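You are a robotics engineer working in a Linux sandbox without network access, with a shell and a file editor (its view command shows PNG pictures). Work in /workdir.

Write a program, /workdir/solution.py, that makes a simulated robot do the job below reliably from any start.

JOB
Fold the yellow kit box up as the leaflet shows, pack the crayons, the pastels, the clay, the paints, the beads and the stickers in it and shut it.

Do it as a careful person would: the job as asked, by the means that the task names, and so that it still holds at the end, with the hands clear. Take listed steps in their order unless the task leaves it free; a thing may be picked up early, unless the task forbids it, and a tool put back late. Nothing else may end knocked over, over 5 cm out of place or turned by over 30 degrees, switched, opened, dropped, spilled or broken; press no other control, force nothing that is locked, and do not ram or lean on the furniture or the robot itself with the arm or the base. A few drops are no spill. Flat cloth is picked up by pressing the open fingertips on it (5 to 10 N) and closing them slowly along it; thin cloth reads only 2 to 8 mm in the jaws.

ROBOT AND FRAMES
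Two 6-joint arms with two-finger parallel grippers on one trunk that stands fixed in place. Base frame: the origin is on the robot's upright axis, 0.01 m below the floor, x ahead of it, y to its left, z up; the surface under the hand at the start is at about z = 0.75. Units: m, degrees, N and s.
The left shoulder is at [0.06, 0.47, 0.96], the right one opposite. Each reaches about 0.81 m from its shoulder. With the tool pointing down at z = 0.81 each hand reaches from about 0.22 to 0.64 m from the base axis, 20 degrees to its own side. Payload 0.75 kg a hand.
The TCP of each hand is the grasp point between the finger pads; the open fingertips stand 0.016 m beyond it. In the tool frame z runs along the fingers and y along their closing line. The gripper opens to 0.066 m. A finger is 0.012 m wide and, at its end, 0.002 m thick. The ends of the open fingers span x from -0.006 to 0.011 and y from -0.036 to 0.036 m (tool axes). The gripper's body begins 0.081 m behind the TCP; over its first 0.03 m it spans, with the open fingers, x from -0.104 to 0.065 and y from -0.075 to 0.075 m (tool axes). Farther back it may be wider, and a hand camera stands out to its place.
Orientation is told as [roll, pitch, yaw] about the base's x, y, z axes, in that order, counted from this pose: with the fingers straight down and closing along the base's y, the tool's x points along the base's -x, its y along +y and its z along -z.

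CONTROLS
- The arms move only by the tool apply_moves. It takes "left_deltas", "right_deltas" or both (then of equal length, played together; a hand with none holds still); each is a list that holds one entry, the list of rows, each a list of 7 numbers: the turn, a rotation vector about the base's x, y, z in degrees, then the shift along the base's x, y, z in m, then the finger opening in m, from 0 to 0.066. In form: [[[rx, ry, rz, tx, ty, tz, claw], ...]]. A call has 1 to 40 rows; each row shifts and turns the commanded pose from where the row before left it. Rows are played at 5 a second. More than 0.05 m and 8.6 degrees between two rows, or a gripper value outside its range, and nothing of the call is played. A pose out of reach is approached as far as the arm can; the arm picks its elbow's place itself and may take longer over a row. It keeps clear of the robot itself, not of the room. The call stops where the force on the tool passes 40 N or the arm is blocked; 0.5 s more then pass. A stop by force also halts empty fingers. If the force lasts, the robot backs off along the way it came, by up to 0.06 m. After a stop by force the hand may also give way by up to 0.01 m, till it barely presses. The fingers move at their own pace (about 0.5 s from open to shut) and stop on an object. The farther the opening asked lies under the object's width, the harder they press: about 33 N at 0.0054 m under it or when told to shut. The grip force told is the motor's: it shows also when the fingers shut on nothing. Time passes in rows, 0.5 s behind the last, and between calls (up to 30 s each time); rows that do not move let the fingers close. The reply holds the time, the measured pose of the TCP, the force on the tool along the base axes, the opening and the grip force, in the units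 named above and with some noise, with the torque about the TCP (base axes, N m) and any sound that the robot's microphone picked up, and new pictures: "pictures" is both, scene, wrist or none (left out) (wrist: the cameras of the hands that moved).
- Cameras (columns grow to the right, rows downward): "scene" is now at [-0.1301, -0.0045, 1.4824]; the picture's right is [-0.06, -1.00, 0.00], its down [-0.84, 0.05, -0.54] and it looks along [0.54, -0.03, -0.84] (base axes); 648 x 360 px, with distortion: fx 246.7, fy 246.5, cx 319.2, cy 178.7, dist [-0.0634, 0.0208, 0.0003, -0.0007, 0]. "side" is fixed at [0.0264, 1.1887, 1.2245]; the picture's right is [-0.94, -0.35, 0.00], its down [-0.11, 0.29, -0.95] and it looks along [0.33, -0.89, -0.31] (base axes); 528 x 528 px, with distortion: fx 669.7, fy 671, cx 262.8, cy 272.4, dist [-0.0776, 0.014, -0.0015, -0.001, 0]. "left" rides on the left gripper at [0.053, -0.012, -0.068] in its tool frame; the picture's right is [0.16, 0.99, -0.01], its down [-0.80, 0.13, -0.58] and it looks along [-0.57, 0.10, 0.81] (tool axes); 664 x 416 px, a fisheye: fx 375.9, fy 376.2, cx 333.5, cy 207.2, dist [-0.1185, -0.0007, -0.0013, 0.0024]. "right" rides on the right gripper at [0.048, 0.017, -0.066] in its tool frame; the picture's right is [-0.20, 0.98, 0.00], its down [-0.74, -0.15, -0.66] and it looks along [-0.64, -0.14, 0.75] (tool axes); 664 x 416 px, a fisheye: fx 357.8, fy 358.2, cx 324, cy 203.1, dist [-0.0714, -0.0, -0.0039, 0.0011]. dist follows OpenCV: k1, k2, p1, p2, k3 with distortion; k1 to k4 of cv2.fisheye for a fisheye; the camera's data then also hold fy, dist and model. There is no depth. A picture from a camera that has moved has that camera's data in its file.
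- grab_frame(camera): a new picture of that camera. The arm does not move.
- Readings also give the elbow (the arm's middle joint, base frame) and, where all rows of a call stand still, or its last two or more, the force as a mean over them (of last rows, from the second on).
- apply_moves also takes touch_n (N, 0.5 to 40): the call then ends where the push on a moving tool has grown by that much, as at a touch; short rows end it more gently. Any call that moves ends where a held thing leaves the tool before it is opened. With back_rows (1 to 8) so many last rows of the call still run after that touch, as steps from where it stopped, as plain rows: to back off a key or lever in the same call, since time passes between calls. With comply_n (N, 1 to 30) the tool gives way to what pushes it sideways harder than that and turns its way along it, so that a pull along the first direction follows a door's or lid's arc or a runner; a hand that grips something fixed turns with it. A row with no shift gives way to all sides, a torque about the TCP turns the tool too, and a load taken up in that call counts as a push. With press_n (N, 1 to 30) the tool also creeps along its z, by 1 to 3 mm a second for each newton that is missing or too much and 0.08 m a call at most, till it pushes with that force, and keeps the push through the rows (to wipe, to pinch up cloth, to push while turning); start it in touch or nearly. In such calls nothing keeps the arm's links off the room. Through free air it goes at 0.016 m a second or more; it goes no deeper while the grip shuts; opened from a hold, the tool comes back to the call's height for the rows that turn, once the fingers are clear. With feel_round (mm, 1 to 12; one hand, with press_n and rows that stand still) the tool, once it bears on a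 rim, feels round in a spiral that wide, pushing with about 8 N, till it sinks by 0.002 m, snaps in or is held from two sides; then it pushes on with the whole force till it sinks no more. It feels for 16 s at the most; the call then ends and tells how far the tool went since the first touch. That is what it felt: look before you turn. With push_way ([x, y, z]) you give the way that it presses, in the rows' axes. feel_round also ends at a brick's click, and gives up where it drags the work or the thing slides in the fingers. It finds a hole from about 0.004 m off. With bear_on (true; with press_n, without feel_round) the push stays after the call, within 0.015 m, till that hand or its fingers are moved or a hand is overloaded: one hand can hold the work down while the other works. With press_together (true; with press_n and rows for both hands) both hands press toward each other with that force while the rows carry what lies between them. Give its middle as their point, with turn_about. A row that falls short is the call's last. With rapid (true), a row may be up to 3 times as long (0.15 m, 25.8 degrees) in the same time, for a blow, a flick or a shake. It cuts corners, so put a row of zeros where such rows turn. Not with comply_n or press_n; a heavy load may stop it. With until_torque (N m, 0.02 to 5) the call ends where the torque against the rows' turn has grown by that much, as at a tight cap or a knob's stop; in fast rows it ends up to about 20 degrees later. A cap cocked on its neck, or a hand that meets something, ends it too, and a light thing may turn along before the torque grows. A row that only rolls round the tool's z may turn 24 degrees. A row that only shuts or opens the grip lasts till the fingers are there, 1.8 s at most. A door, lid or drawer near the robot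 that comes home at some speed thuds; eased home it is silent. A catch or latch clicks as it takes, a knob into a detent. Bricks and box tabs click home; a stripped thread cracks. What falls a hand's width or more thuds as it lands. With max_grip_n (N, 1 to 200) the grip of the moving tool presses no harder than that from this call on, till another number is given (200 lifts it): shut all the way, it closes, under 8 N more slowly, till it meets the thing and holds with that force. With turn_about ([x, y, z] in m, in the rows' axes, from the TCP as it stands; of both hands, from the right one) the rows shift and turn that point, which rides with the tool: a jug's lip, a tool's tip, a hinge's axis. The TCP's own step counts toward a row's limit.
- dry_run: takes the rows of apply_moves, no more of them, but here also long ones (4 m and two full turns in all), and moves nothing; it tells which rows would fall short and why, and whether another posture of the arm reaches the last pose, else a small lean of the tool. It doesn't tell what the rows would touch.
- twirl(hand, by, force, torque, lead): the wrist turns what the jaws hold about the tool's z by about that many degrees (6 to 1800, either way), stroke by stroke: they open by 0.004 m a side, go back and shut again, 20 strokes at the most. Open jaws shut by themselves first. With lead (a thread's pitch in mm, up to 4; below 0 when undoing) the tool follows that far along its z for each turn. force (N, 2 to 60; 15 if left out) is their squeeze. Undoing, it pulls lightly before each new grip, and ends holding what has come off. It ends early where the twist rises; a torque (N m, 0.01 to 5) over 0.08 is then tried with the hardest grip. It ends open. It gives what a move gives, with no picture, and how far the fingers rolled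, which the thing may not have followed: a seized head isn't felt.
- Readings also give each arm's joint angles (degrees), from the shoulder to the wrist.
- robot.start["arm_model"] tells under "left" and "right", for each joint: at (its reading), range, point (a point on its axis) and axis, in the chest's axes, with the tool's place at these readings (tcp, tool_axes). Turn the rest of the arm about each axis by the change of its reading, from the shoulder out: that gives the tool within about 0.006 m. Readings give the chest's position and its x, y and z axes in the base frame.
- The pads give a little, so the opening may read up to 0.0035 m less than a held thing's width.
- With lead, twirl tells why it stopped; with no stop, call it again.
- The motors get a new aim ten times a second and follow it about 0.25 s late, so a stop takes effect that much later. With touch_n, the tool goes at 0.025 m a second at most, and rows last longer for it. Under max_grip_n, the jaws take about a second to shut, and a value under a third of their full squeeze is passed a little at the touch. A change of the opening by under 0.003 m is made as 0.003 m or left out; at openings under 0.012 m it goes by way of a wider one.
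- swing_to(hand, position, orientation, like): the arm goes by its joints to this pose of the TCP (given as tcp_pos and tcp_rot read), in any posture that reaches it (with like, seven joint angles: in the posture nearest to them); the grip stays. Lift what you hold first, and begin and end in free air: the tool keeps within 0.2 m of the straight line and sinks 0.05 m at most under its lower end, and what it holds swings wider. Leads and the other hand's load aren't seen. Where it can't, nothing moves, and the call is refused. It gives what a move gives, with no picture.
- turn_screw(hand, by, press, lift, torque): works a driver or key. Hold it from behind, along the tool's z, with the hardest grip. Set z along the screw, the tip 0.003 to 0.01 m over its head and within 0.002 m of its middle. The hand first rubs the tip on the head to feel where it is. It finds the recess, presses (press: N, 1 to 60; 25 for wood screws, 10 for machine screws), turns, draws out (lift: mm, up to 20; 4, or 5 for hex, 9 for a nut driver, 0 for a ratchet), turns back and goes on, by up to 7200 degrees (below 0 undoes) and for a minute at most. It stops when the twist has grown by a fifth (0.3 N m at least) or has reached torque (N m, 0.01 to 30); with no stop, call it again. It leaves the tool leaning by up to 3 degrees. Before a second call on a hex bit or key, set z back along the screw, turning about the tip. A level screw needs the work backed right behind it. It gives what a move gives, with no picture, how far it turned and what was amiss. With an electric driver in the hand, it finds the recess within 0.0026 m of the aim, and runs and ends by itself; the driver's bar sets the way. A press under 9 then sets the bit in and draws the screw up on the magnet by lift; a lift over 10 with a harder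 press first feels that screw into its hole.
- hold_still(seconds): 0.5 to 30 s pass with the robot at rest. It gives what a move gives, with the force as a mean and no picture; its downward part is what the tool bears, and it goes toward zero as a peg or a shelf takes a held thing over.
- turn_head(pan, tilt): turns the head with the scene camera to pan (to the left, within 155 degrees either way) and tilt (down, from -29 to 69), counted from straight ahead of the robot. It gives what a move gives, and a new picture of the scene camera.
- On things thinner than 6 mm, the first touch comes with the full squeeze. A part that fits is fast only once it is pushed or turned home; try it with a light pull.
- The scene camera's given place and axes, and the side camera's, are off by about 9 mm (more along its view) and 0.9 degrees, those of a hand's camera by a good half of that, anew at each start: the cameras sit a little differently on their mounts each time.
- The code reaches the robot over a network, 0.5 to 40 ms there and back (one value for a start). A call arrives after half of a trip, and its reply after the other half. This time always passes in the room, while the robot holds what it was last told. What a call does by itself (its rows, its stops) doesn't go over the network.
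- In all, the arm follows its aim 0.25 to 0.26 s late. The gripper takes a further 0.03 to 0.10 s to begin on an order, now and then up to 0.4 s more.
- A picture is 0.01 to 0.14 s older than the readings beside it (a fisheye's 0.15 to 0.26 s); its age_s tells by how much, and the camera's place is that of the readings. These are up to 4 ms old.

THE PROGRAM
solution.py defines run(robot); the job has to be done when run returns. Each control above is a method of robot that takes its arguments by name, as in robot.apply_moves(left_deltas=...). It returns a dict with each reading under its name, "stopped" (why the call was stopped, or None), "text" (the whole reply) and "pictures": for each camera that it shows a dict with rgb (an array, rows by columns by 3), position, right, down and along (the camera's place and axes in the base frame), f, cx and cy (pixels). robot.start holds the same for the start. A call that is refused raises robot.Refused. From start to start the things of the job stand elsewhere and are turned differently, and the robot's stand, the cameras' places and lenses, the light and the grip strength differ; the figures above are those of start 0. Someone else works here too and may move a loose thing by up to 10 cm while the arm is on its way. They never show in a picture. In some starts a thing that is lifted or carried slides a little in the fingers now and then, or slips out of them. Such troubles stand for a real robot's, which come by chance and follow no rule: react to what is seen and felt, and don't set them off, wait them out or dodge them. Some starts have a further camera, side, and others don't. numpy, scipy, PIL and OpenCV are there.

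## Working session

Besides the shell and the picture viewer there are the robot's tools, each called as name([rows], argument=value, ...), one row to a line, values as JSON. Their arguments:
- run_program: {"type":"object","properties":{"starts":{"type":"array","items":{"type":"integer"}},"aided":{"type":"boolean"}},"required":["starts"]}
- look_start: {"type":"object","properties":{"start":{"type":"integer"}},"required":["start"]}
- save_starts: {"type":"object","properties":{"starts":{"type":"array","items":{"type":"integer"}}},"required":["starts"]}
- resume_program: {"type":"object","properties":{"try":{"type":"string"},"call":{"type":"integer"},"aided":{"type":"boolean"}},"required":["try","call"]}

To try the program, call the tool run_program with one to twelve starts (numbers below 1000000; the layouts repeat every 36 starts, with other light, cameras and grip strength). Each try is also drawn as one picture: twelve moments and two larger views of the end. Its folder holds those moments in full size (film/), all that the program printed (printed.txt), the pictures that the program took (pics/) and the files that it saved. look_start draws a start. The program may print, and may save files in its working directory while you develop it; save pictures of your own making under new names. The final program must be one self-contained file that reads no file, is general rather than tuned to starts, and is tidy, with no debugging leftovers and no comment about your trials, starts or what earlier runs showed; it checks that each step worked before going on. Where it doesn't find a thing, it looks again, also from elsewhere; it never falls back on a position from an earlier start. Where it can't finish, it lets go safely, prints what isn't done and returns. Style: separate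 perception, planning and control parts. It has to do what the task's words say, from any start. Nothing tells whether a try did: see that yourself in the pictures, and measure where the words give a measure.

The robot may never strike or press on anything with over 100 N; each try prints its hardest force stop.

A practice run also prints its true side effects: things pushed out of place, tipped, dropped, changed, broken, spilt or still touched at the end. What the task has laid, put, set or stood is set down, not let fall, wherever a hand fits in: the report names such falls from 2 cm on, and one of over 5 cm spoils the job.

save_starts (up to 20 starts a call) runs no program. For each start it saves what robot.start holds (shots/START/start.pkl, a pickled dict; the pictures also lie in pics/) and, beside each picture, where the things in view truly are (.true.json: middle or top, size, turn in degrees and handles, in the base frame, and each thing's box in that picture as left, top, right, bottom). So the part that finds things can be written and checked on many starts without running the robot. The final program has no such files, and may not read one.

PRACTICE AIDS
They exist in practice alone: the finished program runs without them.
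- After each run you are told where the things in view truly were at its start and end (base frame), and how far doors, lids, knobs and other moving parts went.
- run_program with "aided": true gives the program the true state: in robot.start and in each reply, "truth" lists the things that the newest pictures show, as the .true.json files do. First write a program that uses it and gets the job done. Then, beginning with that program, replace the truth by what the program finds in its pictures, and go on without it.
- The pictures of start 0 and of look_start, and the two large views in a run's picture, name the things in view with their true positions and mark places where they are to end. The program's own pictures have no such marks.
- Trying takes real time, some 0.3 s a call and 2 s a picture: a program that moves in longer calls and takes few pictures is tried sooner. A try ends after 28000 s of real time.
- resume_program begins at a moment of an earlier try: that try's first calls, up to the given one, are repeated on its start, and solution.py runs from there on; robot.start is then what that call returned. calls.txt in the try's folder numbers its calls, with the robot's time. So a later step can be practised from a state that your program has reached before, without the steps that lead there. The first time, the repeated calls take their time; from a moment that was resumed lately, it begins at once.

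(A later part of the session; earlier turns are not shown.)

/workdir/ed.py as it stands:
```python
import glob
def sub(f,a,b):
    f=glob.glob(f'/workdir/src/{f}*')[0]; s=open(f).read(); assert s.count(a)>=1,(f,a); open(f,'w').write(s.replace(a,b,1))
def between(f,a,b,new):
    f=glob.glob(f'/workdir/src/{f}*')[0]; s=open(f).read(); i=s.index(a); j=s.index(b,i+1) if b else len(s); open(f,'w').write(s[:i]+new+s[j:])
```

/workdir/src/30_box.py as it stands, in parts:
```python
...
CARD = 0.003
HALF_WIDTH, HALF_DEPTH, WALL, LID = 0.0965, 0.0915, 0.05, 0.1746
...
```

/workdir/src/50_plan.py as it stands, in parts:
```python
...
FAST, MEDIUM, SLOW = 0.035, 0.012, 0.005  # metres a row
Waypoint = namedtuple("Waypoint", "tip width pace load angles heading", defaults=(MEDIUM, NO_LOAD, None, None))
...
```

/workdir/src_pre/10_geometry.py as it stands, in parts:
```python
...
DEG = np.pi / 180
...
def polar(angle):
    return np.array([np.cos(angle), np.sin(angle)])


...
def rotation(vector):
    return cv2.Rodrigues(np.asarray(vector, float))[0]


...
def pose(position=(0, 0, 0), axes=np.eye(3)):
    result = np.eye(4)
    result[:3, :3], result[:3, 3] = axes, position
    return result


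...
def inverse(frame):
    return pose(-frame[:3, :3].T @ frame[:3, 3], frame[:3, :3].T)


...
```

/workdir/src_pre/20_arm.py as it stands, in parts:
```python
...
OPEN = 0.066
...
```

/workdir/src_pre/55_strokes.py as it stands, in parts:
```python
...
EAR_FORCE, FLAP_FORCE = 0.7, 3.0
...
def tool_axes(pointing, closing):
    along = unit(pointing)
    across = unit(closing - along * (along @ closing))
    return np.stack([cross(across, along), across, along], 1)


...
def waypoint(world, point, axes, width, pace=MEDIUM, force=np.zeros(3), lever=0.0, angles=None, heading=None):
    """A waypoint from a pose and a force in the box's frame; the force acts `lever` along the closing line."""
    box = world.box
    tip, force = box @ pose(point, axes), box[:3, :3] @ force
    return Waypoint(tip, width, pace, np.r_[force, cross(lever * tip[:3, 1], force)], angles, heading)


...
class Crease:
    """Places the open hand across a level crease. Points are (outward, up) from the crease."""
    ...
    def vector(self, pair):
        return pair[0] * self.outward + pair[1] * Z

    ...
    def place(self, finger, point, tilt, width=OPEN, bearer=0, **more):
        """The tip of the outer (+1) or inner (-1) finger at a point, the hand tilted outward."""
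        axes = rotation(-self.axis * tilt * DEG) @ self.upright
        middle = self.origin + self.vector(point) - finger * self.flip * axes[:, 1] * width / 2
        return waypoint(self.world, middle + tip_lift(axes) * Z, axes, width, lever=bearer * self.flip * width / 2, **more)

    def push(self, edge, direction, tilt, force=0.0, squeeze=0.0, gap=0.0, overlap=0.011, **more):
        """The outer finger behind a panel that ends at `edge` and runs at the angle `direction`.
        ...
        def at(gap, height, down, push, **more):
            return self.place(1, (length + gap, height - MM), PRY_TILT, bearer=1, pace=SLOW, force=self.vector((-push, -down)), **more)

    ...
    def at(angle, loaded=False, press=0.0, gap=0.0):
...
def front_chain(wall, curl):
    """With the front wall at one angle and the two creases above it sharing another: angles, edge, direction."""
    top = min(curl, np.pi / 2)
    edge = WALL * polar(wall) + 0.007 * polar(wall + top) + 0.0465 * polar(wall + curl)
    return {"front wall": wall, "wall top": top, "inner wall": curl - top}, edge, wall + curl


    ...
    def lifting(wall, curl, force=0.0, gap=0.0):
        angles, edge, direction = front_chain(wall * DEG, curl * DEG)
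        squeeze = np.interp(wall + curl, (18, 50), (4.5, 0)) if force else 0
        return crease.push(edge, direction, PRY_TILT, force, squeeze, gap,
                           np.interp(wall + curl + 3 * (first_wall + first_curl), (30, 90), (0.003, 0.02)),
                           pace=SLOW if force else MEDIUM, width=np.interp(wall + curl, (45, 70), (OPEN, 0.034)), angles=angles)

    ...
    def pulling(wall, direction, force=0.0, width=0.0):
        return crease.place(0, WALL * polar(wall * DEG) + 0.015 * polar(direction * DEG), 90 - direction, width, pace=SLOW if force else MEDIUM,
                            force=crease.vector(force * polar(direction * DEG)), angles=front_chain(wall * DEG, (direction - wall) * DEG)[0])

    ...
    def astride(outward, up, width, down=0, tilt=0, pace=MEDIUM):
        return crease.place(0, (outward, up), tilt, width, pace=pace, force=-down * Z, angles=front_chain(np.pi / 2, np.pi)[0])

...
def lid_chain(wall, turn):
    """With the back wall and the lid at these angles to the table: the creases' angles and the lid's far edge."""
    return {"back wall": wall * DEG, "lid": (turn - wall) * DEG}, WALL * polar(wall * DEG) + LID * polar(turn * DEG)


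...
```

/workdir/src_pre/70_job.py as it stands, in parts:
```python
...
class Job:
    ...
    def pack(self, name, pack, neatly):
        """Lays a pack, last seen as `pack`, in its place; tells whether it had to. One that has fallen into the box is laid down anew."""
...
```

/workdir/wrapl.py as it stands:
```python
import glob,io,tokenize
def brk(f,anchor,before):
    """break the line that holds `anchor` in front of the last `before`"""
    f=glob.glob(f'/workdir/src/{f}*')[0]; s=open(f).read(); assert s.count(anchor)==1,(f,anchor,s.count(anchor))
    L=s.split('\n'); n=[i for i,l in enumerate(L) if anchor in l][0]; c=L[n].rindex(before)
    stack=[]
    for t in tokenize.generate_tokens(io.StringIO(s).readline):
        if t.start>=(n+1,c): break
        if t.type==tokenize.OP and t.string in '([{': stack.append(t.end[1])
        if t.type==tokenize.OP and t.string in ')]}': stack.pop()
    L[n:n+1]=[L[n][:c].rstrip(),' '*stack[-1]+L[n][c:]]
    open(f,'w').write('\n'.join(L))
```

```bash
cd /workdir && cat > t2.py <<'EOF'
from wrapl import brk
from ed import sub
brk('55','self.upright = tool_axes(','flip * self.outward')
brk('55','return waypoint(self.world, middle + tip_lift','lever=bearer')
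brk('55','return self.place(1, point, tilt, bearer=1','force=self.vector')
brk('55','return self.place(1, (length + gap','force=self.vector')
brk('55','frame, facing = (panel_frames','for each in')
sub('55','''    """Pries up the end of the front flaps, nips the crease at the front wall's top and pulls that wall up by the inner one.
''','''    """Pries up the front flaps, nips the crease at the front wall's top and pulls that wall up by the inner one.
''')
sub('55','''    first_wall, first_curl = world.angles["front wall"] / DEG, (world.angles["wall top"] + world.angles["inner wall"]) / DEG''',
'''    first_wall = world.angles["front wall"] / DEG
    first_curl = (world.angles["wall top"] + world.angles["inner wall"]) / DEG''')
sub('55','''                           pace=SLOW if force else MEDIUM, width=np.interp(wall + curl, (45, 70), (OPEN, 0.034)), angles=angles)''',
'''                           pace=SLOW if force else MEDIUM, angles=angles,
                           width=np.interp(wall + curl, (45, 70), (OPEN, 0.034)))''')
sub('55','''        return crease.place(0, WALL * polar(wall * DEG) + 0.015 * polar(direction * DEG), 90 - direction, width, pace=SLOW if force else MEDIUM,
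                            force=crease.vector(force * polar(direction * DEG)), angles=front_chain(wall * DEG, (direction - wall) * DEG)[0])''',
'''        return crease.place(0, WALL * polar(wall * DEG) + 0.015 * polar(direction * DEG), 90 - direction, width,
                            pace=SLOW if force else MEDIUM, force=crease.vector(force * polar(direction * DEG)),
                            angles=front_chain(wall * DEG, (direction - wall) * DEG)[0])''')
sub('55','''        near = lifting(first_wall, first_curl, gap=0.015) if first_curl < 42 else pulling(first_wall, first_wall + first_curl, width=0.036)''',
'''        near = (lifting(first_wall, first_curl, gap=0.015) if first_curl < 42
                else pulling(first_wall, first_wall + first_curl, width=0.036))''')
brk('55','states = ((0, 0, 0.2)','(30, 12, 2)')
sub('55','''        point = edge - np.interp(curl, (66, 96), (0.013, 0.008)) * polar(direction) - CARD / 2 * polar(direction + np.pi / 2)
''','''        overlap = np.interp(curl, (66, 96), (0.013, 0.008))
        point = edge - overlap * polar(direction) - CARD / 2 * polar(direction + np.pi / 2)
''')
sub('55','''        return crease.place(-1, point, np.arctan2(up, across) / DEG, np.hypot(across, up), pace=SLOW, angles=angles,
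                            force=crease.vector((np.interp(curl, (90, 130), (-2, 0)), np.interp(curl, (40, 80, 100, 128, 145), (0, -2, -8, -6, -3)))))''',
'''        force = np.interp(curl, (90, 130), (-2, 0)), np.interp(curl, (40, 80, 100, 128, 145), (0, -2, -8, -6, -3))
        return crease.place(-1, point, np.arctan2(up, across) / DEG, np.hypot(across, up), pace=SLOW, angles=angles,
                            force=crease.vector(force))''')
brk('55','return crease.place(0, (outward, up), tilt','angles=front_chain')
brk('55','"regrip": [astride(','+ [astride(middle, 0.017')
sub('55','''    axes, bottom = pack.pose[:3, :3] @ rotation(Y * lean * DEG) @ tool_axes(-Z, flip * Y), pack.pose[:3, 3] - height / 2 * Z''',
'''    axes = pack.pose[:3, :3] @ rotation(Y * lean * DEG) @ tool_axes(-Z, flip * Y)
    bottom = pack.pose[:3, 3] - height / 2 * Z''')
sub('55','''    crease, lid_up = Crease(world, "front wall", along, lean, flip), {"back wall": np.pi / 2, "lid": 22 * DEG, "lid flap": 80 * DEG}''',
'''    crease = Crease(world, "front wall", along, lean, flip)
    lid_up = {"back wall": np.pi / 2, "lid": 22 * DEG, "lid flap": 80 * DEG}''')
brk('55','return Waypoint(frame @ inverse(world.box) @ flat.tip','{"back wall": angle}')
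sub('55','''        return crease.push(ridge, turn * DEG, np.interp(turn, (60, 116, 134, 155), (50, tilt, tilt - 18, 42)),
                           force, np.interp(turn, (98, 116, 125, 155), (0, 2.5, 2, 0.5)), gap,
                           np.interp(turn, (30, 70, 100, 134, 155), (0.023, 0.033, 0.02, 0.02, 0.085)) - short, width=width, angles=angles)''',
'''        squeeze = np.interp(turn, (98, 116, 125, 155), (0, 2.5, 2, 0.5))
        overlap = np.interp(turn, (30, 70, 100, 134, 155), (0.023, 0.033, 0.02, 0.02, 0.085)) - short
        return crease.push(ridge, turn * DEG, np.interp(turn, (60, 116, 134, 155), (50, tilt, tilt - 18, 42)),
                           force, squeeze, gap, overlap, width=width, angles=angles)''')
brk('55','"lower": [at(turn, 1.3, width=width)','for turn, width')
sub('55','''        return crease.place(1, on_lid, tilt or min(-np.arctan2(*span[::-1]) / DEG, -6), width or np.linalg.norm(span), pace=pace,
                            force=crease.vector((push, -press)), angles={**angles, "lid flap": flap * DEG})''',
'''        return crease.place(1, on_lid, tilt or min(-np.arctan2(*span[::-1]) / DEG, -6), width or np.linalg.norm(span),
                            pace=pace, force=crease.vector((push, -press)), angles={**angles, "lid flap": flap * DEG})''')
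brk('55','"hold": [at(max(start, 158)','at(171, 100')
sub('55','''        return waypoint(world, (0, end * (HALF_DEPTH + 0.005 + gap), 0.03), axes, OPEN, SLOW, -end * share * FLAP_FORCE * Y,
                        angles=lid_chain(89, 152)[0])''',
'''        return waypoint(world, (0, end * (HALF_DEPTH + 0.005 + gap), 0.03), axes, OPEN, SLOW,
                        -end * share * FLAP_FORCE * Y, angles=lid_chain(89, 152)[0])''')
brk('55','share * crease.vector(4 * inward + along)','angles=lid_chain')
EOF
python3 t2.py && cat src/57_steps.py
```

```text
# ======================================================================================
# Planning: the steps, and where the box has to stand for them
# ======================================================================================
LEANS = (-40, -30, -20, -10, 0, 10, 20, 30, 40)
HOLD_SPOTS = {"floor": (-0.06, -0.02, 0.02, 0.06), "middle": (0, 0.02, 0.04), "front": (-0.04, -0.01), "back": (0.06, 0.17),
              "lid": (0.17, 0.2, 0.26)}
# Two rows with room for the fingers between the packs, and for the lid's wings and flap around them.
SLOTS = {"crayons": (-0.047, -0.026), "clay": (0.009, -0.031), "paints": (0.056, -0.038),
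         "beads": (-0.054, 0.053), "stickers": (-0.003, 0.052), "pastels": (0.052, 0.04)}
PACKING_ROOM = np.array([(-0.082, -0.078, -WALL), (0.082, 0.087, WALL)])
BESIDE_PACKS = ["floor", "back wall", "lid", "left side", "right side"]
LID_HELD = {"back wall": 90, "lid": 68}
HIDING_PLACES = np.array([(-0.12, 0, 0), (-0.12, 0.25, 0), (0, 0.35, 0)])  # behind the box, as the head sees it
MIDDLE = np.array([0.38, 0.03])  # where both hands reach the box well
HANDY = 0.42  # the distance from its shoulder at which a hand takes things best
EASY = 3.0  # a cost at which moving the box is not worth while
# `spots` are where the other hand may hold the box. `outcome` holds the angles that a step leaves behind;
# it has worked if the first of them have come up to those in `least`.
Step = namedtuple("Step", "hands make choices touched spots outcome least")


def family(name):
    """A panel, its parent and all that hangs on it."""
    members = [name]
    for child in HINGES:
        if PANELS[child].parent in members:
            members.append(child)
    return members + [PANELS[name].parent]


def side_step(side):
    name = side + " side"
    choices = dict(along=(-0.07, -0.04, -0.01, 0.01, 0.04, 0.07), lean=LEANS, flip=FLIPS, last_tilt=(0, 20))
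    return Step(HANDS, partial(flap_folding, name=name, bend=148 * DEG, press=7), choices, family(name), ["floor"],
                {name: 86, side + " front ear": -11, side + " back ear": -15}, 74)


def ear_step(name, bend):
    hand, spots = ("left", ["back"]) if "front" in name else ("right", ["front", "wall"])
    choices = dict(lean=(0, 10, 20, 30), bearing=range(-80, 81, 20), flip=FLIPS)
    touched = family(name) + ["floor", "front wall", "wall top", "inner wall", "back wall", "lid"]
    return Step([hand], partial(ear_folding, name=name, bend=bend * DEG), choices, touched, spots, {name: 0.58 * bend}, 55)


def lid_part_step(name, bend, press, least):
    along = (-0.05, -0.025, 0, 0.025, 0.05) if name == "lid flap" else (-0.025, 0, 0.025, 0.05)
    choices = dict(along=along, lean=LEANS, flip=FLIPS, last_tilt=(-20, 0, 20))
    return Step(["right"], partial(flap_folding, name=name, bend=bend * DEG, press=press), choices, family("lid"), ["lid"],
                {name: 0.6 * bend}, least)


RAISE_FRONT = Step(["left"], front_raising, dict(along=(-0.025, 0, 0.025), lean=LEANS, flip=FLIPS),
                   family("front wall"), ["middle"], {"front wall": 37, "wall top": 54, "inner wall": 3}, (22, 40))
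LOCK_FRONT = Step(["left"], front_locking, dict(lean=LEANS, flip=FLIPS),
                  family("front wall") + ["left front ear", "right front ear"], ["floor"],
                  {"front wall": 90, "wall top": 80, "inner wall": 100, "left side": 89, "right side": 89,
                   "left front ear": 90, "right front ear": 90}, 80)
LIFT_LID = Step(["right"], lid_lifting,
                dict(name=("left lid wing", "right lid wing"), along=(0, 0.025), pitch=(5, 15, 25, 35), flip=FLIPS),
                ["lid", "left lid wing", "right lid wing"], ["wall"], {"back wall": 16}, 10)
SWING_LID = Step(["right"], lid_swinging, dict(along=(-0.02, 0, 0.02), lean=LEANS, flip=FLIPS, tilt=(38, 45)),
                 NAMES, ["wall"], {"lid": 93, "back wall": 88}, 0)
TUCK_FLAP = Step(["left"], flap_tucking, dict(lean=LEANS, flip=FLIPS), NAMES, ["back wall"], SWING_LID.outcome, 0)
NUDGE_LID = Step(["right"], lid_nudging, dict(lean=(30, 40, 50), spin=FLIPS), NAMES, ["front wall"], SWING_LID.outcome, 0)
PRESS_LID = Step(HANDS, lid_pressing, dict(lean=(10, 25, 40), bearing=(-30, 0, 30), spin=(0, 180)), NAMES, [None], SWING_LID.outcome, 0)
FOLDING = [[side_step(side) for side in HANDS],
           [ear_step(side + " front ear", 140) for side in HANDS],
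           [RAISE_FRONT],
           [LOCK_FRONT],
           [ear_step(side + " back ear", 150) for side in HANDS],
           [lid_part_step(side + " lid wing", 162, 3, 89) for side in HANDS] + [lid_part_step("lid flap", 102, 0, 44)]]


def holds(world, hand, spot, name):
    """The ways to hold the box at a spot while the named panel is folded."""
    if spot is None:
        return Options(world, hand, staying, dict(q=[PARKED[hand]]))
    if spot in ("back wall", "front wall"):
        return Options(world, hand, backing, dict(end=[1 if spot == "back wall" else -1], lean=(30, 40, 50), spin=FLIPS), NAMES)
    if spot == "wall":
        return Options(world, hand, wall_holding, dict(along=(0.03, 0.04, 0.05), lean=(30, 38, 46), flip=FLIPS),
                       family("front wall") + ["right front ear"])
    flat = [name for name, frame in panel_frames(world.angles).items() if frame[2, 2] > 0.99]
    across = [x for x in (-0.04, 0.0, 0.04) if x * cross(Z, PANELS[name].axis)[0] <= 0]
    choices = dict(x=across, y=HOLD_SPOTS[spot], lean=(15, 28, 38), bearing=(-50, -25, 0, 25, 50), spin=(0, 180))
    return Options(world, hand, holding, choices, flat)


def first_eye(world, plan):
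    return plan.stroke["approach"][0].tip @ inverse(TIP) @ world.mounts[plan.hand]


def plan_survey(world, cameras, changes, busy):
    """Lookouts for the hands from which their cameras tell most about the box. `busy` holds the joints of a hand that stays."""
    rivals, choices = rival_states(world, changes), []
    for hand, places in (("left", (-0.19, -0.1, -0.01)), ("right", (0.11, 0.22, 0.33))):
        lookouts = Options(world, hand, surveying, dict(x=(-0.04, 0.04, 0.12), y=places, lean=(22, 34),
                                                        bearing=range(-60, 61, 30), spin=(0, 180)), margin=0.02)
        stay = Options(world, hand, staying, dict(q=[busy.get(hand, PARKED[hand])]), NAMES, -1).plans()
        choices.append([(plan, np.zeros(len(rivals) - 1)) for plan in stay]
                       + [(plan, telling_pixels(cameras[hand], first_eye(world, plan), world, rivals))
                          for plan in (() if hand in busy else lookouts.plans())])

    def cost(pair):
        (first, some), (second, more) = pair
        return first.cost + second.cost - np.log(5 + some + more).sum() - np.log((50 + some.sum()) * (50 + more.sum()))

    for (first, _), (second, _) in sorted(itertools.product(*choices), key=cost):
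        if sphere_gap(first.spheres, second.spheres) > 0.025:
            return [plan for plan in (first, second) if plan.make.func is surveying]
    return []


def plan_views(world, point):
    """Easy ways for either hand to look steeply down at a point, each from another direction."""
    def direction(plan):
        return unit(first_eye(world, plan)[:3, 3] - point)

    choices = dict(target=[transform(inverse(world.box), point)], distance=(0.2, 0.25), lean=(10, 25, 40, 55),
                   bearing=(-60, -30, 0, 30, 60), spin=(0, 180))
    plans = [plan._replace(cost=plan.cost + 10 * (1 - direction(plan)[2]))
             for hand in HANDS for plan in Options(world, hand, viewing, choices, margin=0.015).plans()]
    while plans:
        best = cheapest(plans)
        yield best
        plans = [plan for plan in plans if direction(plan) @ direction(best) < np.cos(18 * DEG)]


def slots(world, name):
    """A pack in its place in the box, either way round."""
    size = world.things.get(name, PACKS[name]).size
    return [Solid(world.box @ level_pose(*SLOTS[name], CARD + size[2] / 2, turn), size) for turn in (-np.pi / 2, np.pi / 2)]


def nearer_hand(place):
    return HANDS[int(place[1, 3] < 0)]


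def packing_step(world, name):
    def make(world, hand, way, lean):
        return handling(world, hand, slots(world, name)[way], lean, 1)

    hands = [nearer_hand(world.things[name].pose)] if name in world.things else HANDS
    return Step(hands, make, dict(way=(0, 1), lean=(-24, -12, 0, 12, 24)), BESIDE_PACKS, [None], {}, 0)


def is_packed(world, name, pack, neatly):
    """Whether a pack lies in the box clear of the lid's wings and flap and, if `neatly`, also of the other packs' places."""
    points = transform(inverse(world.box), corners(pack))
    inside = np.all((PACKING_ROOM[0] < points) & (points < PACKING_ROOM[1]))
    return inside and (not neatly or cdist(corners(pack), corners(slots(world, name)[0]._replace(size=pack.size))).min(1).max() < 0.012)


def is_free(world, name, spot):
    """Whether a pack has room to lie at a spot of the table."""
    room = Room(world)
    gaps = solid_gaps(np.array([[[*spot.pose[:3, 3], np.hypot(*spot.size[:2]) / 2]]]), room.frames({}), room.halves)
    return gaps[0, [each != name for each in room.names]].min() > 0.008 and within(world.table_outline, spot.pose[:3, 3], 0.05)


def nearer_spots(world, name):
    """A pack at free places on the table where it is easier to take, its length toward the nearer shoulder."""
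    pack = world.things[name]
    shoulder = world.kinematics[nearer_hand(pack.pose)].shoulder
    spots = [pack._replace(pose=level_pose(*shoulder[:2] + distance * polar(bearing), world.table + pack.size[2] / 2, bearing))
             for bearing in np.arange(-40, 41, 10) * DEG for distance in HANDY + np.linspace(-0.09, 0.09, 4)]
    return [spot for spot in spots if is_free(world, name, spot)]


def is_short(take, put):
    """Whether a pack is moved so little that it need not be lifted over anything."""
    distance, angle = separation(take.stroke["set"][0].tip, put.stroke["set"][0].tip)
    return float(distance < 0.022 and angle < 20 * DEG)


def plan_transfer(world, name, goals):
    """The easiest way to take a pack and, with the same grasp, to set it down at one of the goals."""
    grasps, teams = dict(lean=(-36, -24, -12, 0, 12, 24, 36), flip=FLIPS), [NO_TEAM]
    touched = [name, *BESIDE_PACKS]
    for hand in HANDS:
        for take in Options(world, hand, handling, dict(pack=[world.things[name]], **grasps), touched).plans()[:8]:
            grasp = {key: [take.make.keywords[key]] for key in grasps}
            teams += [Team(take.cost + put.cost - is_short(take, put), None, take, put)
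                      for put in Options(world, hand, handling, dict(pack=goals, **grasp), touched).plans()]
    return cheapest(teams)


def plan_rake(world, name):
    """The stroke that slides a pack which cannot be taken to a free spot at a handy distance, or None."""
    pack, plans = world.things[name], []
    for hand, heading in itertools.product(HANDS, range(0, 360, 20)):
        spot = pack._replace(pose=pose((*RAKE * polar(heading * DEG), 0)) @ pack.pose)
        before, after = (abs(np.linalg.norm(each.pose[:2, 3] - world.kinematics[hand].shoulder[:2]) - HANDY) for each in (pack, spot))
        if after < max(before - 0.03, 0.12) and is_free(world, name, spot):
            choices = dict(pack=[pack], heading=[heading], lean=range(-22, 56, 11), flip=FLIPS)
            plans += [plan._replace(cost=plan.cost + 30 * after) for plan in Options(world, hand, raking, choices, [name]).plans()]
    return cheapest(plans)


def pairings(world, steps):
    """The options of the working and of the holding hand for each of some steps of one kind."""
    workers = [(step, Options(world, hand, step.make, step.choices, step.touched)) for step in steps for hand in step.hands]
    return [(step, working, holds(world, other(working.hand), spot, next(iter(step.outcome), None)))
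            for step, working in workers for spot in step.spots]


def placements(world):
    """Motions that slide the box to another place on the table without touching the leaflet or the robot, and their costs."""
    room, box = Room(world), world.box
    names, frames, halves = (each[len(PANELS):] for each in (room.names, room.frames({}), room.halves))
    packs = np.array([name in PACKS for name in names])
    rim = transform(inverse(box), world.edge_points()[::6])
    for dx, dy, turn in itertools.product(np.linspace(-0.125, 0.125, 11), np.linspace(-0.2, 0.2, 11), np.linspace(-40, 40, 9)):
        goal = pose(box[:3, 3] + (dx, dy, 0), rotation(Z * turn * DEG) @ box[:3, :3])
        if goal[0, 0] < -0.7 and within(world.table_outline, transform(goal, PANELS["floor"].outline), -0.01).all():
            sweep = np.array([transform(blend(box, goal, share), rim) for share in np.linspace(0, 1, 7)])
            gaps = solid_gaps(np.pad(sweep, ((0, 0), (0, 0), (0, 1))), frames, halves).min(2)
            if np.all(gaps[:, ~packs] > np.minimum(gaps[0, ~packs] - MM, 0.012)):
                travel = np.linalg.norm(sweep[-1] - sweep[0], axis=1).max()
                straying = np.diff(np.linalg.norm([box[:2, 3] - MIDDLE, goal[:2, 3] - MIDDLE], axis=1))[0]
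                crowding = np.diff(shortfall(gaps[[0, -1]][:, packs], 0.035, 0).sum(1))[0]
                yield travel * (4 + 25 * np.mean(gaps[1:, packs] < 0.005, 0).sum()) + 3 * straying + crowding, goal @ inverse(box)


def plan_drag(world, motion):
    standing = [name for name in ("left side", "right side") if world.angles[name] > 65 * DEG]
    if not standing or lid_turn(world) > LID_OVER:
        return None
    choices = dict(name=standing, along=(-0.05, 0, 0.05), lean=(-35, -18, 0, 18, 35), flip=FLIPS)
    plans = [plan for hand in HANDS for plan in Options(world, hand, partial(dragging, motion=motion), choices, NAMES + list(PACKS)).plans()]
    return cheapest(plans)


def better_placement(world, groups, least):
    """The drag to a place of the box at which groups of pairings cost less than `least`, the drag included, or None."""
    def reach_cost(motion):
        return sum(min(sum(options.reach(motion)[1].min(initial=np.inf) for options in pair) for _, *pair in pairs) for pairs in groups)

    best = None
    places = sorted(((cost + reach_cost(motion), cost, motion) for cost, motion in placements(world)), key=lambda entry: entry[0])
    for tried, (bound, cost, motion) in enumerate(places):
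        if bound + 0.02 * tried >= least:
            break
        cost += sum(best_team(world, pairs, motion).cost for pairs in groups)
        drag = cost < least and plan_drag(world, motion)
        if drag and cost + 0.3 * drag.cost < least:
            best, least = drag, cost + 0.3 * drag.cost
    return best


def plan_slide(world, merit):
    """The drag that does most for `merit`, a length that depends on the box's motion, or None."""
    places = sorted(((cost - 40 * merit(motion), motion) for cost, motion in placements(world)
                     if merit(motion) > merit(UNMOVED) + 0.01), key=lambda entry: entry[0])
    return next(filter(None, (plan_drag(world, motion) for _, motion in places[:40])), None)


def plan_room(world, points):
    """The drag that takes the box away from some points, or None."""
    rim = world.edge_points()[::3]
    return plan_slide(world, lambda motion: min(cdist(transform(motion, rim), points).min(), RAKE + 0.03))


def plan_return(world):
    """The drag that brings the box back toward the middle if it is far from there, or None."""
    return plan_slide(world, lambda motion: -max(np.linalg.norm((motion @ world.box)[:2, 3] - MIDDLE), 0.08))
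```

```bash
cd /workdir && cat src/60_control.py src/65_watch.py
```

```text
# ======================================================================================
# Control
# ======================================================================================
Row = namedtuple("Row", "q width load heading", defaults=(None,))


class Servo:
    """Leads one soft arm's command by its sag and its friction, so that the joints arrive where they should."""

    def __init__(self, kinematics, reply):
        self.kinematics = kinematics
        self.read(reply)
        self.target = Row(self.q, OPEN, NO_LOAD)
        self.lean, self.bias = np.zeros(6), np.zeros(6)
        self.command = kinematics.forward(self.aim(self.q) + START_LEAD)

    def read(self, reply):
        self.q = self.kinematics.read_joints(reply)
        self.width = reply[self.kinematics.hand + "_width"]
        self.force = np.array(reply[self.kinematics.hand + "_wrist_force"])

    def aim(self, q):
        load = self.kinematics.gravity_load(q)
        return q - SAG_PER_LOAD * load + self.lean * (FRICTION + FRICTION_PER_LOAD * np.abs(load)) + self.bias

    def loaded(self, row):
        return row.q + self.kinematics.deflection(row.q, row.load)

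    def advance(self, row):
        """The robot's row of seven numbers that leads on to this target."""
        loaded = self.loaded(row)
        if row.heading is None:
            change = (loaded - self.loaded(self.target)) / (0.04 * DEG) + (loaded - row.q) / (0.5 * DEG)
        else:
            change = 0.25 * np.sign(self.kinematics.solve(pose(MM * row.heading) @ self.kinematics.forward(row.q), row.q) - row.q)
        self.lean = np.clip(self.lean + change, -1, 1)
        self.bias *= np.exp(-np.abs(row.q - self.target.q)[:5].max() / (40 * DEG))
        command = self.kinematics.forward(self.aim(loaded))
        turn = rotation_vector(command[:3, :3] @ self.command[:3, :3].T) / DEG
        deltas = np.r_[turn, command[:3, 3] - self.command[:3, 3], row.width]
        self.target, self.command = row, command
        return deltas

    def pieces(self, rows, deltas):
        """Into how many rows each row has to be cut. A hand that presses hard, or is to, goes in small steps."""
        turns, shifts = deltas[:, :3], deltas[:, 3:6]
        deeper = -shifts @ unit(self.force) * (np.linalg.norm(self.force) > 20)
        lower = -shifts[:, 2] * [row.load[2] < -5.5 for row in rows]
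        sizes = (np.linalg.norm(turns, axis=1) / 8.5, np.linalg.norm(shifts, axis=1) / 0.049,
                 deeper / (3 * MM), lower / (5 * MM))
        return np.maximum(np.ceil(np.max(sizes, 0)), 1).astype(int)

    def correct(self):
        """Learns from where the joints came to rest in free air."""
        error = self.target.q - self.q
        off = np.abs(error) > DEG * np.array([0.08, 0.08, 0.12, 0.2, 0.2, 0.5])
        self.bias += np.clip(error, -DEG, DEG) * off * np.where(error * self.lean > 0, 0.8, 0.3)
        self.lean = np.sign(error) * off

    def recover(self):
        """After a stop the robot has put its command back to where the arm stands."""
        self.target = Row(self.q, self.target.width, NO_LOAD)
        self.lean, self.bias = np.zeros(6), np.zeros(6)
        self.command = self.kinematics.forward(self.aim(self.q))


class Arms:
    """Moves the fingertips of both hands along true paths and takes pictures."""

    def __init__(self, robot, world):
        self.robot, self.world = robot, world
        self.servos = {hand: Servo(world.kinematics[hand], robot.start) for hand in HANDS}
        self.offsets = dict.fromkeys(HANDS, 0 * Z)  # what a hand has learnt by touch; added to its waypoints
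        self.clicks, self.overloaded = 0, []

    def tip(self, hand):
        return self.world.tip(hand, self.servos[hand].q)

    def target(self, hand):
        return self.world.tip(hand, self.servos[hand].target.q)

    def miss(self, hand):
        return self.tip(hand)[:3, 3] - self.target(hand)[:3, 3]

    def lower_finger(self, hand):
        tip, width = self.tip(hand), self.servos[hand].width
        return tip[:3, 3] - np.sign(tip[2, 1]) * tip[:3, 1] * width / 2

    def views(self, reply):
        joints = {hand: servo.q for hand, servo in self.servos.items()}
        widths = {hand: servo.width for hand, servo in self.servos.items()}
        return [View(camera, picture, joints, widths, self.world.casts.get(camera, 1))
                for camera, picture in reply["pictures"].items() if camera != "side"]

    def look(self, *cameras):
        return [view for camera in cameras for view in self.views(self.robot.grab_frame(camera=camera))]

    def note(self, reply):
        """Takes in the readings of a reply; raises if the robot stopped."""
        self.clicks += reply["text"].count("click")
        for servo in self.servos.values():
            servo.read(reply)
            if reply["stopped"]:
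                servo.recover()
        if reply["stopped"]:
            self.overloaded = re.findall(r"(\w+) hand\): the force", reply["stopped"])
            raise (Slip if "left the tool" in reply["stopped"] else Failure)(reply["stopped"])
        return reply

    def wait(self, seconds):
        self.note(self.robot.hold_still(seconds=seconds))

    def play(self, rows, rest=0, carrying=False, **options):
        """Plays equally long lists of rows, one for each hand that moves. A slip ends them only if `carrying`."""
        rows = {hand: part + part[-1:] * rest for hand, part in rows.items()}
        deltas = np.array([[self.servos[hand].advance(row) for row in part] for hand, part in rows.items()])
        pieces = np.max([self.servos[hand].pieces(rows[hand], part) for hand, part in zip(rows, deltas)], 0)
        deltas[..., :6] /= pieces[None, :, None]
        deltas = np.round(np.repeat(deltas, pieces, 1), 9)
        both = {hand: rows.get(hand, [servo.target] * len(pieces)) for hand, servo in self.servos.items()}
        for first in range(0, deltas.shape[1], 40):
            lists = {hand + "_deltas": [part[first:first + 40].tolist()] for hand, part in zip(rows, deltas)}
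            try:
                self.note(self.robot.apply_moves(**lists, **options))
            except Slip as stop:
                if carrying:
                    raise
                played = first + int(re.findall(r"row (\d+)", f"{stop} row 40")[0])
                done = min(np.searchsorted(np.cumsum(pieces), played), len(pieces) - 1)
                return self.play({hand: part[done:] for hand, part in both.items()}, carrying=len(pieces) == 1, **options)

    def move(self, paths, rest=0, **options):
        """Follows straight lines through waypoints; the hands reach their n-th waypoints together."""
        rows = {hand: [self.servos[hand].target] for hand in paths}
        for leg in zip(*([shifted(goal, self.offsets[hand]) for goal in path] for hand, path in paths.items())):
            starts = [self.world.tip(hand, rows[hand][-1].q) for hand in paths]
            count = 1
            for start, goal in zip(starts, leg):
                distance, angle = separation(start, goal.tip)
                count = max(count, int(np.ceil(max(distance / goal.pace, angle / min(7 * DEG, 8 * goal.pace)) - 0.2)))
            for hand, start, goal in zip(paths, starts, leg):
                before = rows[hand][-1]
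                for share in np.arange(1, count + 1) / count:
                    q = self.world.joints_for(hand, blend(start, goal.tip, share), rows[hand][-1].q)
                    if q[2] < KINK + DEG or np.any(q < JOINT_RANGE[0]) or np.any(q > JOINT_RANGE[1]):
                        raise Failure(f"the {hand} hand cannot reach its way")
                    rows[hand].append(Row(q, before.width + share * (goal.width - before.width),
                                          before.load + share * (goal.load - before.load), goal.heading))
        self.play({hand: part[1:] for hand, part in rows.items()}, rest, **options)

    def land(self, goals):
        """Lets the hands sink under their waypoints' loads till they bear; later moves keep to the height found."""
        self.offsets.update({hand: self.offsets[hand] * [1, 1, 0] + LANDING * Z for hand in goals})
        for _ in range(8):
            if not goals:
                return
            self.move({hand: [goal] for hand, goal in goals.items()}, rest=1)
            for hand in goals:
                self.offsets[hand] = self.offsets[hand] + self.miss(hand) * Z
            goals = {hand: goal for hand, goal in goals.items() if abs(self.miss(hand)[2]) > 0.5 * MM}

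    def swing(self, goals, rest=0, carrying=False):
        """Moves by the joints through free air; `goals` holds joint angles and an opening for a hand."""
        self.offsets.update(dict.fromkeys(goals, 0 * Z))
        before = {hand: self.servos[hand].target[:2] for hand in HANDS}
        rows = {hand: [] for hand in HANDS}
        for station in Room(self.world).route(before, goals):
            count = 0
            for hand in HANDS:
                tips = [self.world.tip(hand, q) for q in np.linspace(before[hand][0], station[hand][0], 9)]
                distance, angle = 8 * np.max([separation(a, b) for a, b in zip(tips, tips[1:])], 0)
                count = max(count, int(np.ceil(max(distance / 0.042, angle / (8 * DEG), 1e-3))))
            for hand in HANDS:
                rows[hand] += [Row(q, station[hand][1], NO_LOAD)
                               for q in np.linspace(before[hand][0], station[hand][0], count + 1)[1:]]
            before = station
        self.play({hand: rows[hand] for hand in goals}, rest, carrying)

    def station(self, hand, waypoint):
        return self.world.joints_for(hand, waypoint.tip), waypoint.width

    def first_stations(self, *plans):
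        return {plan.hand: self.station(plan.hand, plan.stroke["approach"][0]) for plan in plans}

    def back_off(self):
        """After a stop: both hands let go and rise, the higher one first."""
        room = Room(self.world)
        for hand in sorted(HANDS, key=lambda hand: -self.tip(hand)[2, 3]):
            servo = self.servos[hand]
            rows = [Row(q, min(servo.width + 0.016, OPEN), NO_LOAD)
                    for q in np.linspace(servo.q, room.lifted(hand, servo.q, 0.07, 0), 8)]
            with suppress(Failure):
                self.play({hand: rows[:1] * 2 + rows}, max_grip_n=200)

    def settle(self, *hands, within=1.5 * MM):
        """Works off what is left of the hands' errors in free air."""
        for _ in range(4):
            off = [hand for hand in hands if np.linalg.norm(self.miss(hand)) > within]
            if not off:
                return
            for hand in off:
                self.servos[hand].correct()
            self.play({hand: [self.servos[hand].target] for hand in off}, rest=1)


# ======================================================================================
# Control: looking
# ======================================================================================
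CALIBRATION_VIEWS = 7
PLATE_POINTS = np.array(list(itertools.product(np.linspace(0, 0.16, 8), np.linspace(-0.35, 0.35, 20), [0.83])))


class Watcher:
    """Takes the cameras to where they see what is needed and keeps the world up to date."""

    def __init__(self, arms):
        self.arms, self.world, self.robot = arms, arms.world, arms.robot
        self.packed = set()
        self.cameras = {view.camera: View(view.camera, view.lens, view.joints, {view.camera: AJAR}) for view in arms.look(*HANDS)}

    def go(self, stations, rest=0):
        try:
            self.arms.swing(stations, rest)
        except Failure:
            self.arms.back_off()
            self.arms.swing(stations, rest)

    def overview(self, pan=0):
        self.go(PARKING)
        return self.arms.views(self.robot.turn_head(pan=pan, tilt=52))[0]

    def note_things(self, view):
        """Updates the things around the box; tells which packs were seen."""
        seen = find_packs(view, self.world, [name for name in PACKS if name not in self.packed])
        self.world.things.update(seen)
        return seen

    def look_from(self, *plans):
        self.go(self.arms.first_stations(*plans), rest=3)
        return self.arms.look(*(plan.hand for plan in plans))

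    def survey(self, expected=None, before=None, busy=None):
        """Finds the box anew, first from the head and then with the hands, of which one may be busy.

        `expected` holds the degrees to which creases have gone; where that is in doubt, `before` holds their former angles.
        """
        world, expected = self.world, {name: angle * DEG for name, angle in (expected or {}).items()}
        changes = {name: angle - before[name] for name, angle in expected.items() if before}
        world.expect(expected)
        state, scene = world.state.copy(), self.arms.look("scene")[0] if busy else self.overview()
        locate_box(world, changes, scene)
        self.note_things(scene)
        plans = plan_survey(world, self.cameras, changes, {busy: self.arms.servos[busy].q} if busy else {})
        views = self.look_from(*plans) if plans else []
        world.state = state
        locate_box(world, changes, scene, *views)
        return views

    def inspect(self, name, near):
        """A pack as the hands' cameras show it near a place, or None."""
        world, best, pack = self.world, -1, near
        for plan in itertools.islice(plan_views(world, near.pose[:3, 3]), 3):
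            self.go({other(plan.hand): PARKING[other(plan.hand)]})
            view, = self.look_from(plan)
            found = find_pack_near(view, world, name, near)
            best, pack = max((best, pack), (plainness(view, world, name, found), found), key=lambda entry: entry[0])
            if best > 0.62:
                break
        return pack

    def search(self, name):
        """Finds a pack on the table, looking to both sides if need be, or else on the box."""
        for pan in (0, 30, -30):
            if name in self.note_things(self.overview(pan)):
                return self.inspect(name, self.world.things[name]) or self.note_things(self.overview(pan)).get(name)
            for view in self.survey() if pan == 0 else ():
                pack = find_pack_near(view, self.world, name)
                if pack:
                    return self.inspect(name, pack)
        return None

    def recheck(self, name, laid):
        """Finds a pack that has been laid down. One that shows nowhere is too like the card, and lies as it was laid."""
        return self.inspect(name, laid) or self.search(name) or laid

    def calibration_postures(self, hand):
        """Postures as unlike each other as can be, from all of which the hand sees the flat blank."""
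        targets = {"left": (-0.08, 0.03), "right": (0.05, 0.22)}[hand]
        choices = dict(target=[y * Y for y in targets], distance=(0.22, 0.3), lean=(10, 25, 40),
                       bearing=range(-120, 121, 40), spin=range(-150, 151, 60))
        tips = np.array([plan.stroke["approach"][0].tip for plan in Options(self.world, hand, viewing, choices, margin=0.04).plans()
                         if plan.cost < 1.8])
        options = self.world.joints_for(hand, tips[(tips @ self.world.mounts[hand])[:, 2, 2] < -0.65])
        chosen = [options[0]]
        while len(chosen) < CALIBRATION_VIEWS:
            chosen.append(options[np.argmax(cdist(options, chosen, "seuclidean", V=options.var(0)).min(1))])
        return sorted(chosen, key=lambda q: q[5])

    def calibrate(self):
        """Finds the flat box and, by it, the errors of the arms and the cameras.

        The grey base plate gives the head camera's colour cast, and the table that of the others.
        """
        world = self.world
        for view in self.arms.views(self.robot.start):
            if view.camera in HANDS:
                given = inverse(world.kinematics[view.camera].read_tcp(self.robot.start)) @ view.given_pose
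                world.mounts[view.camera] = fit_mount(view, given)
        world.casts["scene"] = typical_colour([self.overview()], PLATE_POINTS)
        for pan in (0, 25, -25):
            scene = self.overview(pan)
            score, x, y, yaw = search_blank(scene, scene.given_pose)
            if score > 0.5:
                break
        else:
            raise Failure("the flat box is not to be seen")
        world.state[world.slots["box"]] = 0, 0, yaw, x, y, TABLE_GUESS
        self.note_room(scene)
        table = transform(world.box, (EDGE_POINTS + 0.05 * EDGE_OUTWARDS)[BLANK_RIM])
        table, views = table[sample(scene.mask("table"), scene.project(scene.given_pose, table)) > 0.9], [scene]
        for hand in HANDS:
            taken = []
            for q in self.calibration_postures(hand):
                self.go({**PARKING, hand: (q, OPEN)}, rest=3)
                taken += self.arms.look(hand)
            world.casts[hand] = typical_colour(taken, table) / typical_colour([scene], table)
            views += [view.balanced(world.casts[hand]) for view in taken]
        guesses = [align_to_blank(view, inverse(world.box) @ world.eye(view)) for view in views]
        world.refine(views, match_outline, (4, 4, 4, 8, 5, 3, 3), guesses)
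        self.note_room(scene)

    def note_room(self, view):
        world, eye = self.world, self.world.eye(view)
        world.table_outline, leaflet = find_table(view, eye, world.table), find_leaflet(view, eye, world.table)
        if leaflet:
            world.things["leaflet"] = leaflet
        self.note_things(view)
```

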